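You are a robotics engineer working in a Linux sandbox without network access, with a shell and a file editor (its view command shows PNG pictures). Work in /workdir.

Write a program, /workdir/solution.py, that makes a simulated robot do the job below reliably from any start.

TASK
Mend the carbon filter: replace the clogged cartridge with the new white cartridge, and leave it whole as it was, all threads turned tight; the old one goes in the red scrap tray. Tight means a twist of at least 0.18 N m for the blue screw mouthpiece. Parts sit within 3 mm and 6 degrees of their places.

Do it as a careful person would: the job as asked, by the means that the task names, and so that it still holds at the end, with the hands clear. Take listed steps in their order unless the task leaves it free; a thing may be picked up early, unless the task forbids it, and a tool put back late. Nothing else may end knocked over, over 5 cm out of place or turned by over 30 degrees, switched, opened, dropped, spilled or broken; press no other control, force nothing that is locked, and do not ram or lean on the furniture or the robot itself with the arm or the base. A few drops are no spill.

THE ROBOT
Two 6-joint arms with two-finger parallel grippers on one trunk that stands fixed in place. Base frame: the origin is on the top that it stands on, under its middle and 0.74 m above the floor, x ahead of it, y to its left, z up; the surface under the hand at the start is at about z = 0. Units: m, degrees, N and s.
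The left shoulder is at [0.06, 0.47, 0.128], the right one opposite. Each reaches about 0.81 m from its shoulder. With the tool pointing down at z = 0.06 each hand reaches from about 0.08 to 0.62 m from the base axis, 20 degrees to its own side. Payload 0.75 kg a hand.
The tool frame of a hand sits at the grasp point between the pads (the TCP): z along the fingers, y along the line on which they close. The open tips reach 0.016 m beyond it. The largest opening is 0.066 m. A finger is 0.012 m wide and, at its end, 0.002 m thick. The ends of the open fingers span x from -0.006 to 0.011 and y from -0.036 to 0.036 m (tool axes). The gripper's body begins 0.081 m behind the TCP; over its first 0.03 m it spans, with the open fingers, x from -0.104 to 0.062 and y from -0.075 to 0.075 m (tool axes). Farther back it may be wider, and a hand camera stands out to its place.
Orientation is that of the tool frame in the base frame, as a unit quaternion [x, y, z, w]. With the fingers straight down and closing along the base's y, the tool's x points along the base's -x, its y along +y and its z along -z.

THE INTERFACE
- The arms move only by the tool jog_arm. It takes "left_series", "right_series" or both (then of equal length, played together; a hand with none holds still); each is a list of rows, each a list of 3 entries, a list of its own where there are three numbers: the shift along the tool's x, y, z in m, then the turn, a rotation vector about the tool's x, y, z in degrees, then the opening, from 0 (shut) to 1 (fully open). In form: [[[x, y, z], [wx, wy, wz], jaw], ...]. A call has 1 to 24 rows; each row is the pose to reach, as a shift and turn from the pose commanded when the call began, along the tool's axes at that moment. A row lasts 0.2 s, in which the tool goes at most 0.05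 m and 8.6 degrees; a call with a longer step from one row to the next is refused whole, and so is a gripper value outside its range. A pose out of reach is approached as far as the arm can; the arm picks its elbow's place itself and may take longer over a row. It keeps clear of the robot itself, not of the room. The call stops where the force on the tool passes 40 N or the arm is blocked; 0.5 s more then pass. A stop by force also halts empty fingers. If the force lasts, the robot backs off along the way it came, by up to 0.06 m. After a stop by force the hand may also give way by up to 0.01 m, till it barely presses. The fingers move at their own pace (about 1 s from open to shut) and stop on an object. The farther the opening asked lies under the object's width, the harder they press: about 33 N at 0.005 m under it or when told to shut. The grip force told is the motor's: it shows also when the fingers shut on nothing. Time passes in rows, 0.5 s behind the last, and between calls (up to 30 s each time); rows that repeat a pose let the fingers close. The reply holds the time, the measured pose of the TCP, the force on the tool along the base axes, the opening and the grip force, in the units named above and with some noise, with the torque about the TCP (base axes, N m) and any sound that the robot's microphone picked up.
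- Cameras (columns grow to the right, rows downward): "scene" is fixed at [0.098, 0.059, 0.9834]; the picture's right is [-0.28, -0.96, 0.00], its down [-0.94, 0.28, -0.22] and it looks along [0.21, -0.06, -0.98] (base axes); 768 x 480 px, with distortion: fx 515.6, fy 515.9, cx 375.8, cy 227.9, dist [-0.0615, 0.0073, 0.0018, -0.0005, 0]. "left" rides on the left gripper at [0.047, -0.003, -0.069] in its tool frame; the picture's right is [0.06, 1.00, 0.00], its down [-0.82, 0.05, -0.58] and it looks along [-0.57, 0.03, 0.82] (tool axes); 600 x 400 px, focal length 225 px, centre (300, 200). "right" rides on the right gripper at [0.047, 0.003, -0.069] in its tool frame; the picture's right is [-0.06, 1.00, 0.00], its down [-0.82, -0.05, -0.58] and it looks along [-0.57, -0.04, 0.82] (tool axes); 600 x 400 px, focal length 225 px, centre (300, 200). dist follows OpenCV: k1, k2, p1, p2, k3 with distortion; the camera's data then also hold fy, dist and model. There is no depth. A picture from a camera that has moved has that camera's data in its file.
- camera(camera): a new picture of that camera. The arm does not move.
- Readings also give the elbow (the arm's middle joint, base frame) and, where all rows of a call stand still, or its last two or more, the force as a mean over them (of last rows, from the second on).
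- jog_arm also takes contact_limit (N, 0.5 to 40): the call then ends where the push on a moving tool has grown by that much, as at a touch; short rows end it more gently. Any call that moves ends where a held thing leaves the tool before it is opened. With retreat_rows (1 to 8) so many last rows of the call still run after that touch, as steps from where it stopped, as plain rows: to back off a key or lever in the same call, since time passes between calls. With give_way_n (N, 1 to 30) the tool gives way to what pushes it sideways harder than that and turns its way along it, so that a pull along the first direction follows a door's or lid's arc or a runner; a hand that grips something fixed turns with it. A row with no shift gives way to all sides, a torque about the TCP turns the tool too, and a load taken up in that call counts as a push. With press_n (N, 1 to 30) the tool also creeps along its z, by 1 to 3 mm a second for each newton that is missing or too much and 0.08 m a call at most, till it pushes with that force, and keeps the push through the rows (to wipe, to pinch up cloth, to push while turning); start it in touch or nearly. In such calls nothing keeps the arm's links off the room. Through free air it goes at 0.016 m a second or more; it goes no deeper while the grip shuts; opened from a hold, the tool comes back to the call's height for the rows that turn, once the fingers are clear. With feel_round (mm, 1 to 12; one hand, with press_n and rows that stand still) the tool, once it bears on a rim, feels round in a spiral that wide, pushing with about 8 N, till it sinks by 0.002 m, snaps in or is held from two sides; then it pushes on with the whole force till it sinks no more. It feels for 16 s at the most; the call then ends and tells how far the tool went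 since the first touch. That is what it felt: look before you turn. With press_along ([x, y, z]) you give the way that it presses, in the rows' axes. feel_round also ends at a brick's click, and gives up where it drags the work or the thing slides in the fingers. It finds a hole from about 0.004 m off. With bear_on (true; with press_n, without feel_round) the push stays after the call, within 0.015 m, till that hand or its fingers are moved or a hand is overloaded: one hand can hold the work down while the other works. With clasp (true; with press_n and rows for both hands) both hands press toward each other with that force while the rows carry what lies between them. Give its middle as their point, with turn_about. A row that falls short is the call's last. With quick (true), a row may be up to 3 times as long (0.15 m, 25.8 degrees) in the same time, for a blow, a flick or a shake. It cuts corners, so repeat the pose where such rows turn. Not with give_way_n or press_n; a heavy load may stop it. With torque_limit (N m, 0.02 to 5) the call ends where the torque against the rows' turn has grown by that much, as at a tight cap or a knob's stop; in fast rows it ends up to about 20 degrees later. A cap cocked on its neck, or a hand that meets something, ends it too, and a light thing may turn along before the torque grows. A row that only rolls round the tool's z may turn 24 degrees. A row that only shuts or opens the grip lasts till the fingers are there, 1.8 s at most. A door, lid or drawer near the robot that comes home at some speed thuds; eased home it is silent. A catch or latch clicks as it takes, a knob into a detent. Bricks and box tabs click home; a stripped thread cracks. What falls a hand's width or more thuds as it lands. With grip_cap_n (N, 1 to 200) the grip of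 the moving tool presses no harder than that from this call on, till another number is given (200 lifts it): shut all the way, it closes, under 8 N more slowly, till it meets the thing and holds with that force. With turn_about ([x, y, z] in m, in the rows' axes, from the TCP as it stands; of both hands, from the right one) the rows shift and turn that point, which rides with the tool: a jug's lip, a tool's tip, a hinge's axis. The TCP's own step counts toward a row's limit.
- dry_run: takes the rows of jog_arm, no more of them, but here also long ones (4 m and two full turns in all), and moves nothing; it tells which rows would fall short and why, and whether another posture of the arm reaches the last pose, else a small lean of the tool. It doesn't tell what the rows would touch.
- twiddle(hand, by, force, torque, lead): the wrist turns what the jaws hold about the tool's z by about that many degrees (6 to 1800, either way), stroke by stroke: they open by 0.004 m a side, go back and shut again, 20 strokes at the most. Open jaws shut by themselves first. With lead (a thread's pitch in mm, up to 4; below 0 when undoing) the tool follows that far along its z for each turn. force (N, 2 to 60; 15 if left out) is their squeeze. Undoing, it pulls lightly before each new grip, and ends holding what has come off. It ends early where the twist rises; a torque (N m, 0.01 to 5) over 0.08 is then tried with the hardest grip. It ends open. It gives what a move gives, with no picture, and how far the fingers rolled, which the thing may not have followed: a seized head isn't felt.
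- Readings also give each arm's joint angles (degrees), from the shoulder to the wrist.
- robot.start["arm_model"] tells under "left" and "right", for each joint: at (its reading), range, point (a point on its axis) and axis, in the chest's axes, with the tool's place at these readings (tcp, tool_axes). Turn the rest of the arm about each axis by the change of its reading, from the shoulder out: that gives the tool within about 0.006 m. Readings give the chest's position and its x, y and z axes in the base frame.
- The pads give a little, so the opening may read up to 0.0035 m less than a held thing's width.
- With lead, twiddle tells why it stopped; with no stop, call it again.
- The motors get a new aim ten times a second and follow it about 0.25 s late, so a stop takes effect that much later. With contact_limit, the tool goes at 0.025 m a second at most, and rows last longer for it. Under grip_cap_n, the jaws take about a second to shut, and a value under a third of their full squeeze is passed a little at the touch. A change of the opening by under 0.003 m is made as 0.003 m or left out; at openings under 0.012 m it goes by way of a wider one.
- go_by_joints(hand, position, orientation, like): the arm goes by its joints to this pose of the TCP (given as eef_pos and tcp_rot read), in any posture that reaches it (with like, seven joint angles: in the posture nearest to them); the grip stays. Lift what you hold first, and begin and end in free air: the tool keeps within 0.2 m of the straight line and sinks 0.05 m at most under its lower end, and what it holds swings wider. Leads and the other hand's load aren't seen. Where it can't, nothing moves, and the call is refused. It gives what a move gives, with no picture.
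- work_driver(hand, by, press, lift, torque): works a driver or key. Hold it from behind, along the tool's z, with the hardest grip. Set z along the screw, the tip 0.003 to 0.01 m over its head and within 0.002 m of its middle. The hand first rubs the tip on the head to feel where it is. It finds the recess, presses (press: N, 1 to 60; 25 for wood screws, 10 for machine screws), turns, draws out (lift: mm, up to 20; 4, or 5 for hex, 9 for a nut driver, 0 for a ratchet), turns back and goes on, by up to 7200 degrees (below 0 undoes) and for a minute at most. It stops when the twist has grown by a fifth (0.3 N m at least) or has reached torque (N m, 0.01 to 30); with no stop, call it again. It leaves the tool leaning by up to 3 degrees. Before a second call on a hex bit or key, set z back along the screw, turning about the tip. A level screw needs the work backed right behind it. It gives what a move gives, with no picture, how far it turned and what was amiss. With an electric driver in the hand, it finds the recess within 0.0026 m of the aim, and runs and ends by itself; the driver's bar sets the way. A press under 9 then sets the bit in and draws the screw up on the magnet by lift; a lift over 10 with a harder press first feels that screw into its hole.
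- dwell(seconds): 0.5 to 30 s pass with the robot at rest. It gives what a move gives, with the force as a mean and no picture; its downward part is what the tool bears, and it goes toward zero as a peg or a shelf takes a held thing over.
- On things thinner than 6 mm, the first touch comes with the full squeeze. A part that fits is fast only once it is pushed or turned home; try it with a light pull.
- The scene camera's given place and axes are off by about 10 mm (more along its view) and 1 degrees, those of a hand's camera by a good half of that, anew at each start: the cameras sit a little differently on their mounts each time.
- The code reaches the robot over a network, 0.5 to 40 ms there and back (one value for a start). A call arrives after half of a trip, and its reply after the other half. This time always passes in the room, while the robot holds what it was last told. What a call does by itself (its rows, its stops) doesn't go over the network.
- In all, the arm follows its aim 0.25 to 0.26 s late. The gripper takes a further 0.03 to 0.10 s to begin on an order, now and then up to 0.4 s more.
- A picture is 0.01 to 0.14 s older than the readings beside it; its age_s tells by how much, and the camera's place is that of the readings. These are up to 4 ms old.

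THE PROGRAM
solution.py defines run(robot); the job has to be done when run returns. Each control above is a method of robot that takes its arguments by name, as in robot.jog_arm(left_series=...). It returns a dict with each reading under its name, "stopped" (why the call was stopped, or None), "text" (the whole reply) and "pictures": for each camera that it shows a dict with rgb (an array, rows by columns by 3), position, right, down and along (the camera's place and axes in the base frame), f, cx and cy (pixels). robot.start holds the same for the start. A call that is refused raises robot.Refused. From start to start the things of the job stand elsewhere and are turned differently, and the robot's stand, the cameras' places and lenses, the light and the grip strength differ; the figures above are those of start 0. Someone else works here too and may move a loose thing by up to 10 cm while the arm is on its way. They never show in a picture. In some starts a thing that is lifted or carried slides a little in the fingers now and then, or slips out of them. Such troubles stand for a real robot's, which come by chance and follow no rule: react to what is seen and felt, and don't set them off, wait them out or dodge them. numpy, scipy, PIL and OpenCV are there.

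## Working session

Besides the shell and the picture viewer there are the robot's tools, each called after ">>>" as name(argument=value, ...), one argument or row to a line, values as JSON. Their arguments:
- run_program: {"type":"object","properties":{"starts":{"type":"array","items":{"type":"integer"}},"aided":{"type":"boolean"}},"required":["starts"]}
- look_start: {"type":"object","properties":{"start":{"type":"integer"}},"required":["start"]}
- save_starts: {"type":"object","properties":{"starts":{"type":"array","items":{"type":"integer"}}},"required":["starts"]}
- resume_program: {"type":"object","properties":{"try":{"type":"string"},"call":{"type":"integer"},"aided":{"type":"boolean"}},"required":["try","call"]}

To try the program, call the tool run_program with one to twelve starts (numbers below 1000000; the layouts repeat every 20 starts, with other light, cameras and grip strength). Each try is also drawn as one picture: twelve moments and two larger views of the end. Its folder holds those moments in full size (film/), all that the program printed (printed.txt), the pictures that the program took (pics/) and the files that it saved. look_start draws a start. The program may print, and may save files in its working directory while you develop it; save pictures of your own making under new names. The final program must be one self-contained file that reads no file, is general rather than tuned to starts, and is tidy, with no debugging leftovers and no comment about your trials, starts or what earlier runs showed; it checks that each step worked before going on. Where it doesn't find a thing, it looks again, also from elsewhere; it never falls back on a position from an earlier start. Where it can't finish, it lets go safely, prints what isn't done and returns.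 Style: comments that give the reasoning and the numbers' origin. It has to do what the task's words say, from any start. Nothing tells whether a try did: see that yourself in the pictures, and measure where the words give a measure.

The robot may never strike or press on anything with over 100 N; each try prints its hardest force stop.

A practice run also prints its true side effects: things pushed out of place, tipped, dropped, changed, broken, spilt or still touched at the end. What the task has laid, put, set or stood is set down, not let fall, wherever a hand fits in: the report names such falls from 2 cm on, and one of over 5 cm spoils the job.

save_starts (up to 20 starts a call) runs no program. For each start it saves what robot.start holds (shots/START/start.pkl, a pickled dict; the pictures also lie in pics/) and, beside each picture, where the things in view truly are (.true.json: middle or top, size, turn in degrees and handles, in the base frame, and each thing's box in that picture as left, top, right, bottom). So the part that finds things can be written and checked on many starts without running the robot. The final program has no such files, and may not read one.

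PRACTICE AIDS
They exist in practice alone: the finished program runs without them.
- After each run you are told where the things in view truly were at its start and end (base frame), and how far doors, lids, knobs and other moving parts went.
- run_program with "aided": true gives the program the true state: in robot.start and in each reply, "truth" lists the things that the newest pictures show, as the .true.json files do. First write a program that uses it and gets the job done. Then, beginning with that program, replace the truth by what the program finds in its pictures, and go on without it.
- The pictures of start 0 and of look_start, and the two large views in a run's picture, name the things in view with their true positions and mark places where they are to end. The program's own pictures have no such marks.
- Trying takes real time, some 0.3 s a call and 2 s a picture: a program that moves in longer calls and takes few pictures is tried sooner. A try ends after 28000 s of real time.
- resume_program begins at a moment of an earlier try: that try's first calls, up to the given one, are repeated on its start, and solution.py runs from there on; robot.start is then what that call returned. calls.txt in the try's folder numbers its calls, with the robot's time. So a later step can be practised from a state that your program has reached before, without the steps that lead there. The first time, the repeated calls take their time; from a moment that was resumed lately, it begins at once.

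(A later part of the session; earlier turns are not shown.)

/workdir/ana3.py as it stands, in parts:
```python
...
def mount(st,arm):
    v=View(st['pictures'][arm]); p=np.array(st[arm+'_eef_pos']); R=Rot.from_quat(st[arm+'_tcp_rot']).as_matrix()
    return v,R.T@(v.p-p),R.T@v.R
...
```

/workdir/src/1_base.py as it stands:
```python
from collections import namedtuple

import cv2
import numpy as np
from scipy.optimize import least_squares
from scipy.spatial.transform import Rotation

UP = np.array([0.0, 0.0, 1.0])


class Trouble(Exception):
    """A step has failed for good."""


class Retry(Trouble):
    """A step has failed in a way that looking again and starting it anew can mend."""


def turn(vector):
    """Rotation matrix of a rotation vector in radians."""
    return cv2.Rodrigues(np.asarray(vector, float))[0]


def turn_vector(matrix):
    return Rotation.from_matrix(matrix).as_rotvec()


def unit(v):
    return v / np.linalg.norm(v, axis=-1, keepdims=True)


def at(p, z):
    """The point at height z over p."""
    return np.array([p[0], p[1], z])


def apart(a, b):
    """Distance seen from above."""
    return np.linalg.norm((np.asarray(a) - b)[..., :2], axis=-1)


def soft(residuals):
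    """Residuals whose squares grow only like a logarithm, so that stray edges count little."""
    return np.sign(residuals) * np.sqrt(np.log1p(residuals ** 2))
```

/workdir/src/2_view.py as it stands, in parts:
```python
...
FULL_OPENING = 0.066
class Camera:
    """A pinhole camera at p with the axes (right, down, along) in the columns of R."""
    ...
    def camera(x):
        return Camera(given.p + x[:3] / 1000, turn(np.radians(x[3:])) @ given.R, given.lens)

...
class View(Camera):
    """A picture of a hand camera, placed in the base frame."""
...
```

View /workdir/v/m.png

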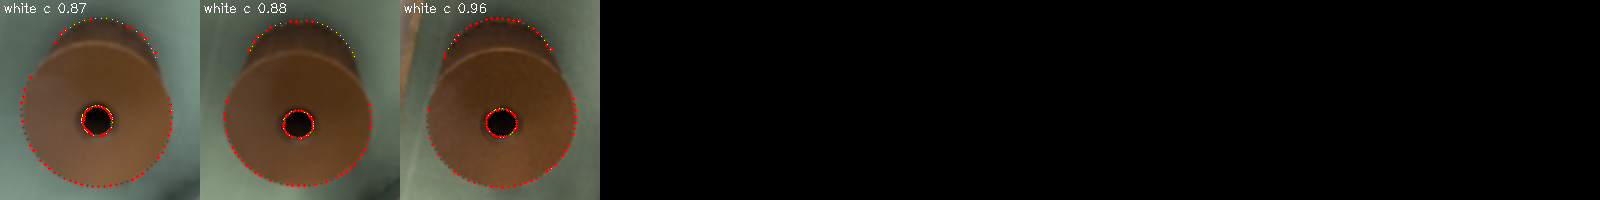

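```bash
cd /workdir && cat > src/3_arm.py <<'EOF'
# ---------------------------------------------------------------- arms

FREE_JOINTS = [0, 1, 3, 4, 5, 6]  # the third of the seven joints is locked
SHOULDER, WRIST_ROLL = np.eye(6)[[1, 5]]
# How far each joint's command must lead before its friction gives, in either direction, and the
# time constant (s) with which the joint creeps after a smaller lead. All are measured.
LEAD_PLUS = np.radians([0.12, 0.75, 0.45, 0.22, 0.3, 0.2])
LEAD_MINUS = np.radians([0.12, 1.4, 0.45, 0.22, 0.3, 0.2])
CREEP_TIME = np.array([15, 30, 9, 18, 10, 15])
SHOULDER_STIFFNESS = 120  # N m per radian of lead, from the force readings
HAND_LENGTH = 0.2  # from the wrist to the TCP, by the arm model
ARM_LENGTH = 0.606  # upper arm and forearm, which are about equally long
LEANS = sorted(range(-36, 37, 2), key=abs)


class Arm:
    """One arm, moved in a frame from which the errors of its joint readings are taken out."""

    def __init__(self, robot, name):
        self.robot, self.name = robot, name
        start = robot.start
        model, chest = start['arm_model'][name], np.array(start['chest position'])
        self.q0 = np.radians(model['at'])[FREE_JOINTS]
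        self.points = np.array(model['point'])[FREE_JOINTS] + chest
        self.axes = unit(np.array(model['axis'])[FREE_JOINTS])
        self.p0 = model['tcp'] + chest
        self.R0 = Rotation.from_matrix(np.transpose(model['tool_axes'])).as_matrix()
        self.shoulder = self.points[1]
        self.side = np.sign(self.shoulder[1])
        self.roll_sign = -np.sign(self.axes[5] @ self.R0[:, 2])
        picture = start['pictures'][name]
        p, R = self.camera_pose(picture)
        lens = (picture['f'], picture['cx'], picture['cy'])
        self.mount = self.given_mount = Camera(self.R0.T @ (p - self.p0), self.R0.T @ R, lens)
        self.errors = np.zeros(7)  # of the six joint readings, and of the height
        self.sag = np.zeros(6)  # lead of the command at which no joint creeps
        self.jaw = 1.0
        self.held = None  # the part in the fingers
        self.read(start)
        self.command = self.q

    @staticmethod
    def camera_pose(picture):
        axes = np.transpose([picture['right'], picture['down'], picture['along']])
        return np.array(picture['position']), Rotation.from_matrix(axes).as_matrix()

    def forward(self, q):
        """Position, axes and Jacobian of the tool for joint angles q."""
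        R, shift, axes, points = np.eye(3), np.zeros(3), [], []
        for axis, point, angle in zip(self.axes, self.points, q - self.q0):
            axes.append(R @ axis)
            points.append(R @ point + shift)
            R = R @ turn(axis * angle)
            shift = points[-1] - R @ point
        p = R @ self.p0 + shift
        return p, R @ self.R0, np.vstack([np.cross(axes, p - points).T, np.transpose(axes)])

    def inverse(self, p, R, q):
        for _ in range(60):
            p1, R1, J = self.forward(q)
            miss = np.r_[p - p1, turn_vector(R @ R1.T)]
            if np.abs(miss).max() < 1e-7:
                break
            step = np.linalg.solve(J.T @ J + 1e-7 * np.eye(6), J.T @ miss)
            q = q + step * min(1, 0.3 / np.abs(step).max())
        return q

    def true_pose(self, q, errors):
        p, R, _ = self.forward(q + errors[:6])
        return p + UP * errors[6], R

    def true_joints(self, p, R, q):
        return self.inverse(p - UP * self.errors[6], R, q + self.errors[:6]) - self.errors[:6]

    def place(self, q):
        self.q = q
        self.p, self.R = self.true_pose(q, self.errors)

    def read(self, reply):
        self.reply = reply  #DEV
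        self.reading = {key[len(self.name) + 1:]: np.array(value) for key, value in reply.items()
                        if key.startswith(self.name + '_')}
        self.opening = float(self.reading['grip_width'])
        R = Rotation.from_quat(self.reading['tcp_rot']).as_matrix()
        guess = np.radians(self.reading['joint angles'])[FREE_JOINTS]
        self.place(self.inverse(self.reading['eef_pos'], R, guess))

    def picture(self):
        """A new picture; its camera data give the tool's pose with one more digit."""
        reply = self.robot.camera(camera=self.name)
        picture = reply['pictures'][self.name]
        p, R = self.camera_pose(picture)
        R = R @ self.given_mount.R.T
        self.place(self.inverse(p - R @ self.given_mount.p, R, self.q))
        self.shot = reply  #DEV
        return picture

    def look(self):
        view = View(self.picture(), self)
        keep(self, self.shot)  #DEV
        return view

    def outward(self, p):
        return unit(at(p - self.shoulder, 0))

    def axes_for(self, p, roll=0, lean=0):
        """Tool down with the camera toward the shoulder, its tip leant away from the camera,
        and all that rolled about the vertical. The pads stay upright. Angles in degrees."""
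        x = self.outward(p)
        y = np.cross(UP, x)
        return turn(UP * np.radians(roll)) @ turn(-y * np.radians(lean)) @ np.c_[-x, y, -UP]

    def reaches(self, p, R, spare=1.0):
        """Whether the elbow stays bent there, off the wall behind the shoulder, and the arm off
        the robot's trunk, which it meets when swung in by 76 degrees."""
        x, y, z = p - HAND_LENGTH * R[:, 2] - self.shoulder
        stretch = np.linalg.norm([x, y, z]) / ARM_LENGTH
        upper_arm = np.arctan2(z, np.hypot(x, y)) + np.arccos(min(stretch, 1))
        return (stretch < 0.995 - 0.02 * spare and np.degrees(upper_arm) < 97 - 4 * spare
                and np.degrees(np.arctan2(-self.side * y, x)) < 76 - 3 * spare)

    def easy_axes(self, p, roll=0):
        """The least leant attitude in which the arm gets to p, or None."""
        attitudes = (self.axes_for(p, roll + more * self.side, lean)
                     for more in (0, 30, -30, 60, -60) for lean in LEANS)
        return next((R for R in attitudes if self.reaches(p, R)), None)

    def send(self, rows, command, **limits):
        """One call of jog_arm. Says whether one of the given limits ended it."""
        reply = self.robot.jog_arm(**{self.name + '_series': rows}, **limits)
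        self.read(reply)
        fell_short = any('out of reach' in key for key in reply)
        self.command = self.q if reply['stopped'] or fell_short else command
        if reply['stopped'] or fell_short: log('STOP', self.name, reply['stopped'], fell_short, self.p)  #DEV
        if self.held and self.opening < self.held.width - 0.006:
            part, self.held = self.held, None
            raise Retry(f'the {part.name} is not in the fingers')
        if reply['stopped'] and not limits:
            raise Retry(f'the {self.name} arm was stopped: {reply["stopped"]}')
        return bool(reply['stopped'])

    def play(self, path):
        """Commands up to 24 sets of joint angles, one a row."""
        p0, R0, _ = self.forward(self.command)
        self.send([[list(R0.T @ (p - p0)), list(np.degrees(turn_vector(R0.T @ R))), self.jaw]
                   for p, R, _ in map(self.forward, path)], path[-1])

    def relax(self):
        """Takes the lead out of the command, so that the arm neither creeps nor presses."""
        self.play([self.q + self.sag] * 3)
        if 'mean force' in self.reading:
            # The force reading is the motors' effort, so it tells how much of the shoulder's
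            # lead really pushes and how much only makes up for sag.
            lever = self.p - HAND_LENGTH * self.R[:, 2] - self.shoulder
            effort = np.cross(lever, self.reading['mean force']) @ self.forward(self.q)[2][3:, 1]
            error = self.command[1] - self.q[1] + effort / SHOULDER_STIFFNESS - self.sag[1]
            self.sag[1] += 0.7 * error

    def joint_path(self, p, R, step):
        """Joint angles along an arc round the shoulder, on which the reach stays in bounds."""
        swing = np.arcsin(np.cross(self.outward(self.p), self.outward(p))[2])
        guess = self.q.copy()
        guess[0] += swing * self.axes[0, 2]
        guess[5] = np.arctan2(*(R[:2, 1] @ self.axes_for(p)[:2, :2])) * self.roll_sign
        change = self.true_joints(p, R, guess) - self.q
        attitudes = [self.true_pose(self.q + change * k / 8, self.errors)[1] for k in range(9)]
        turned = sum(np.linalg.norm(turn_vector(a.T @ b)) for a, b in zip(attitudes, attitudes[1:]))
        n = int(max(np.linalg.norm(p - self.p) / step, np.degrees(turned) / 6)) + 1
        begin, end = self.p - self.shoulder, turn(-UP * swing) @ (p - self.shoulder)
        path = [self.q]
        for share in np.arange(1, n + 1) / n:
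            point = self.shoulder + turn(UP * swing * share) @ (begin + (end - begin) * share)
            attitude = self.true_pose(self.q + change * share, self.errors)[1]
            path.append(self.true_joints(point, attitude, path[-1]))
        return path[1:]

    def move(self, p, R=None, careful=False):
        """Moves the tool, each joint led by what its friction needs. A careful move goes in
        stages of 9 mm and gives up, at some 5 N, where the tool stays behind; it says whether it
        got through."""
        R = self.easy_axes(p) if R is None else R
        if R is None or not self.reaches(p, R, spare=0):
            raise Retry(f'a place is out of reach of the {self.name} arm')
        start, way = self.q, unit(p - self.p + 1e-9)
        path = self.joint_path(p, R, 0.003 if careful else 0.03)
        goal, lead, commands = start, np.zeros(6), []
        for q in path:
            # A joint is left alone till it is a tenth of a degree behind: it would only jump.
            due = np.abs(q - goal) > np.radians([0.08, 0.12, 0.12, 0.12, 0.12, 0.2])
            lead = np.where(due, np.where(q > goal, LEAD_PLUS, -LEAD_MINUS), lead)
            goal = np.where(due, q, goal)
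            commands.append(goal + self.sag + lead)
        rows, through = 3 if careful else 23, True
        for i in range(0, len(path), rows):
            stage = commands[i:i + rows]
            self.play(stage + stage[-1:])
            behind = (self.true_pose(path[i + len(stage) - 1], self.errors)[0] - self.p) @ way
            if careful and behind > 0.007:
                through = False
                break
        if not careful:
            # What a long move misses by is sag. That of the shoulder is measured in relax.
            self.sag += 0.4 * (1 - SHOULDER) * (np.abs(goal - start) > np.radians(2)) * (goal - self.q)
        self.relax()
        MOVES.append((self.name, careful, goal - start, goal - self.q, p - self.p, self.sag.copy()))  #DEV
        return through

    def settle(self, p, R, within, point=np.zeros(3)):
        """Brings a point of the tool frame to p. Sliding joints stop a millimetre or two off,
        so the rest is crept, with leads that are too small to make them slide."""
        def miss():
            return np.r_[p - self.p - self.R @ point, turn_vector(R @ self.R.T)]

        for _ in range(3):
            if np.linalg.norm(miss()[:3]) > 0.003 or np.linalg.norm(miss()[3:]) > np.radians(1.2):
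                self.move(p - R @ point, R)
        weights = np.array([1, 1, 0.4, 0.03, 0.03, 0.01])
        seconds = 8
        gain, most = 1 - np.exp(-seconds / CREEP_TIME), 0.75 * LEAD_PLUS
        e0, n = miss(), 0  #DEV
        for _ in range(14):
            self.picture()
            if np.linalg.norm(miss()[:3] * weights[:3]) < within:
                break
            J = weights[:, None] * self.forward(self.q + self.errors[:6])[2] * gain * most
            push = most * lsq_linear(np.r_[J, 3e-5 * np.eye(6)] * 1000,
                                     np.r_[miss() * weights, np.zeros(6)] * 1000, (-1, 1)).x
            before = self.q
            self.play([before + self.sag + push])
            self.robot.dwell(seconds=seconds - 0.7)
            self.picture()
            self.sag += 0.6 * np.clip(push - (self.q - before) / gain, -most, most)
            CREEP.append((self.name, self.reply['time'], push, self.sag.copy(), before, self.q, miss())); n += 1  #DEV
        self.play([self.q + self.sag])
        log('  settle', n, (e0[:3] * 1000).round(1), (miss()[:3] * 1000).round(1), np.degrees(np.linalg.norm(miss()[3:])).round(2))  #DEV

    def sink(self, depth):
        """Lowers the tool with the shoulder alone. At the shoulder's height that is a vertical
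        way, and truer than one on which all joints slide. Gives up at some 5 N."""
        start, top = self.q, self.p[2]
        lever = -self.forward(start)[2][2, 1]
        for asked in np.arange(0.002, depth + 0.012, 0.002):
            self.play([start + self.sag + SHOULDER * (LEAD_PLUS + asked / lever)] * 2)
            sunk = top - self.p[2]
            if sunk > depth or asked - sunk > 0.009:
                break
        log('  sink', round(depth * 1000, 1), round(asked * 1000, 1), round(sunk * 1000, 1))  #DEV
        self.relax()

    def roll(self, degrees, **limits):
        """Turns the wrist alone, counter-clockwise from above. Says if a limit ended it."""
        n = int(abs(degrees) / 23) + 1
        rows = [[[0, 0, 0], [0, 0, -degrees * k / n], self.jaw] for k in range(1, n + 1)]
        command = self.command + WRIST_ROLL * np.radians(degrees) * self.roll_sign
        return self.send(rows + rows[-1:], command, **limits)

    def grip(self, opening):
        self.jaw = min(1.0, opening / FULL_OPENING)
        self.play([self.command])


EOF
sed -i 's/from scipy.optimize import least_squares/from scipy.optimize import least_squares, lsq_linear/' src/1_base.py
cat > src/dev.py <<'EOF'
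import pickle,sys
LOGF=open('log.txt','w'); PICS=[]; CREEP=[]; MOVES=[]; TRUTH={}
def log(*a):
    with np.printoptions(suppress=True,precision=4,linewidth=200): print(*a,file=LOGF,flush=True)
def keep(arm,reply):
    f=sys._getframe(2); tag=f.f_code.co_name+'<'+f.f_back.f_code.co_name
    T={t['name']:t for t in reply.get('truth',[])}; TRUTH.update(T)
    PICS.append(dict(tag=tag,arm=arm.name,pic=reply['pictures'][arm.name],tcp=arm.p,tR=arm.R,q=arm.q,errors=arm.errors.copy(),mount=(arm.mount.p,arm.mount.R,arm.mount.lens),truth=T,all=dict(TRUTH),width=arm.opening,held=arm.held.name if arm.held else None,time=arm.reply['time']))
def dump(**kw): pickle.dump(PICS,open('pics.pkl','wb')); pickle.dump(dict(creep=CREEP,moves=MOVES,**kw),open('misc.pkl','wb'))
def mm(x): return (np.asarray(x)*1000).round(1)
EOF
grep -n "twist\|torque" old_3_arm.py src/aided.py | head -20; sed -n 95,136p src/aided.py
```

```text
old_3_arm.py:79:        self.opening, self.twist = float(reading['grip_width']), reading['torque'][2]
src/aided.py:112:    def yaws(): A.picture(); PICS.pop(); return (TRUTH[M.name]['yaw']-TRUTH['steel filter foot']['yaw'],TRUTH['steel filter foot']['yaw'],A.twist)
src/aided.py:116:            A.roll(-6); tq.append(A.twist)
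src/aided.py:117:            if A.twist>.17: break
    if A is Rr:
        cand=[np.array([x,y,.011]) for x in np.arange(-.12,.09,.01) for y in np.arange(-.33,-.05,.01) if np.hypot(x,y)>.12]
        taken=[true(W.name)-c0]
        for P in (D,M,S):
            spots[P]=min((k for k in cand if min(apart(k,t) for t in taken)>.09),key=lambda k:np.hypot(k[0],k[1])); taken.append(spots[P])
    for P in (M,D,S):
        pick(A,P,lean[P],True); put(A,P,c+spots[P],lean[P])
    pick(A,O,lean[O],True)
    if A is L: put(A,O,at(true('red scrap tray')+off,.015),lean[O])
    else:
        put(A,O,mid,lean[O]); A.move(at(A.p,.17)); home(A); l=B.lean_for(at(mid,.08)); pick(B,O,l,False); put(B,O,at(true('red scrap tray')+off,.015),l); B.move(at(B.p,.17)); home(B)
    for P in (W,S,D,M):
        l=A.lean_for(at(c,.135+P.grasp),at(true(P.name),.09)); pick(A,P,l,False); onto(A,P,l)
    A.grip(.046); A.go(at(c,.165),120,0); A.settle(at(c,.1255),120,0); look(A,'screw')
    for i in range(8):
        A.grip(.02); A.roll(-240); A.grip(.041); A.roll(240); look(A,'screw'); log('stroke',((A.p-c)*1000).round(1),[(TRUTH[n]['centre'][2],TRUTH[n]['yaw']) for n in (M.name,'steel filter foot')])
    tq=[]; rec=[]
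    def yaws(): A.picture(); PICS.pop(); return (TRUTH[M.name]['yaw']-TRUTH['steel filter foot']['yaw'],TRUTH['steel filter foot']['yaw'],A.twist)
    for j in range(4):
        A.grip(.02)
        for i in range(30):
            A.roll(-6); tq.append(A.twist)
            if A.twist>.17: break
        else:
            A.grip(.041); A.roll(180); continue
        break
    log('tq',len(tq),np.median(tq),np.std(tq[:-4]),np.array(tq[-8:]))
    rec=[yaws()]
    for i in range(EXTRA):
        A.roll(-3); rec.append(yaws())
        if 'crack' in A.reply['text']: log(A.reply['text']); break
    log('tighten',' '.join('%d/%d/%.2f'%r for r in rec)); A.grip(.041); A.grip(.02); rec=[yaws()]
    for i in range(16): A.roll(2); rec.append(yaws())
    log('undo',' '.join('%d/%d/%.2f'%r for r in rec))
    A.grip(.046); look(A,'tight'); A.move(at(c,.2)); A.grip(.066); look(A,'end'); home(A)
  except Retry as e:
    log('RETRY',e); print(e)
    for X in (L,Rr):
        X.held=None; look(X,'lost'); X.grip(.066); X.move(at(X.p,.22)); look(X,'lost')
  finally:
    dump()
```

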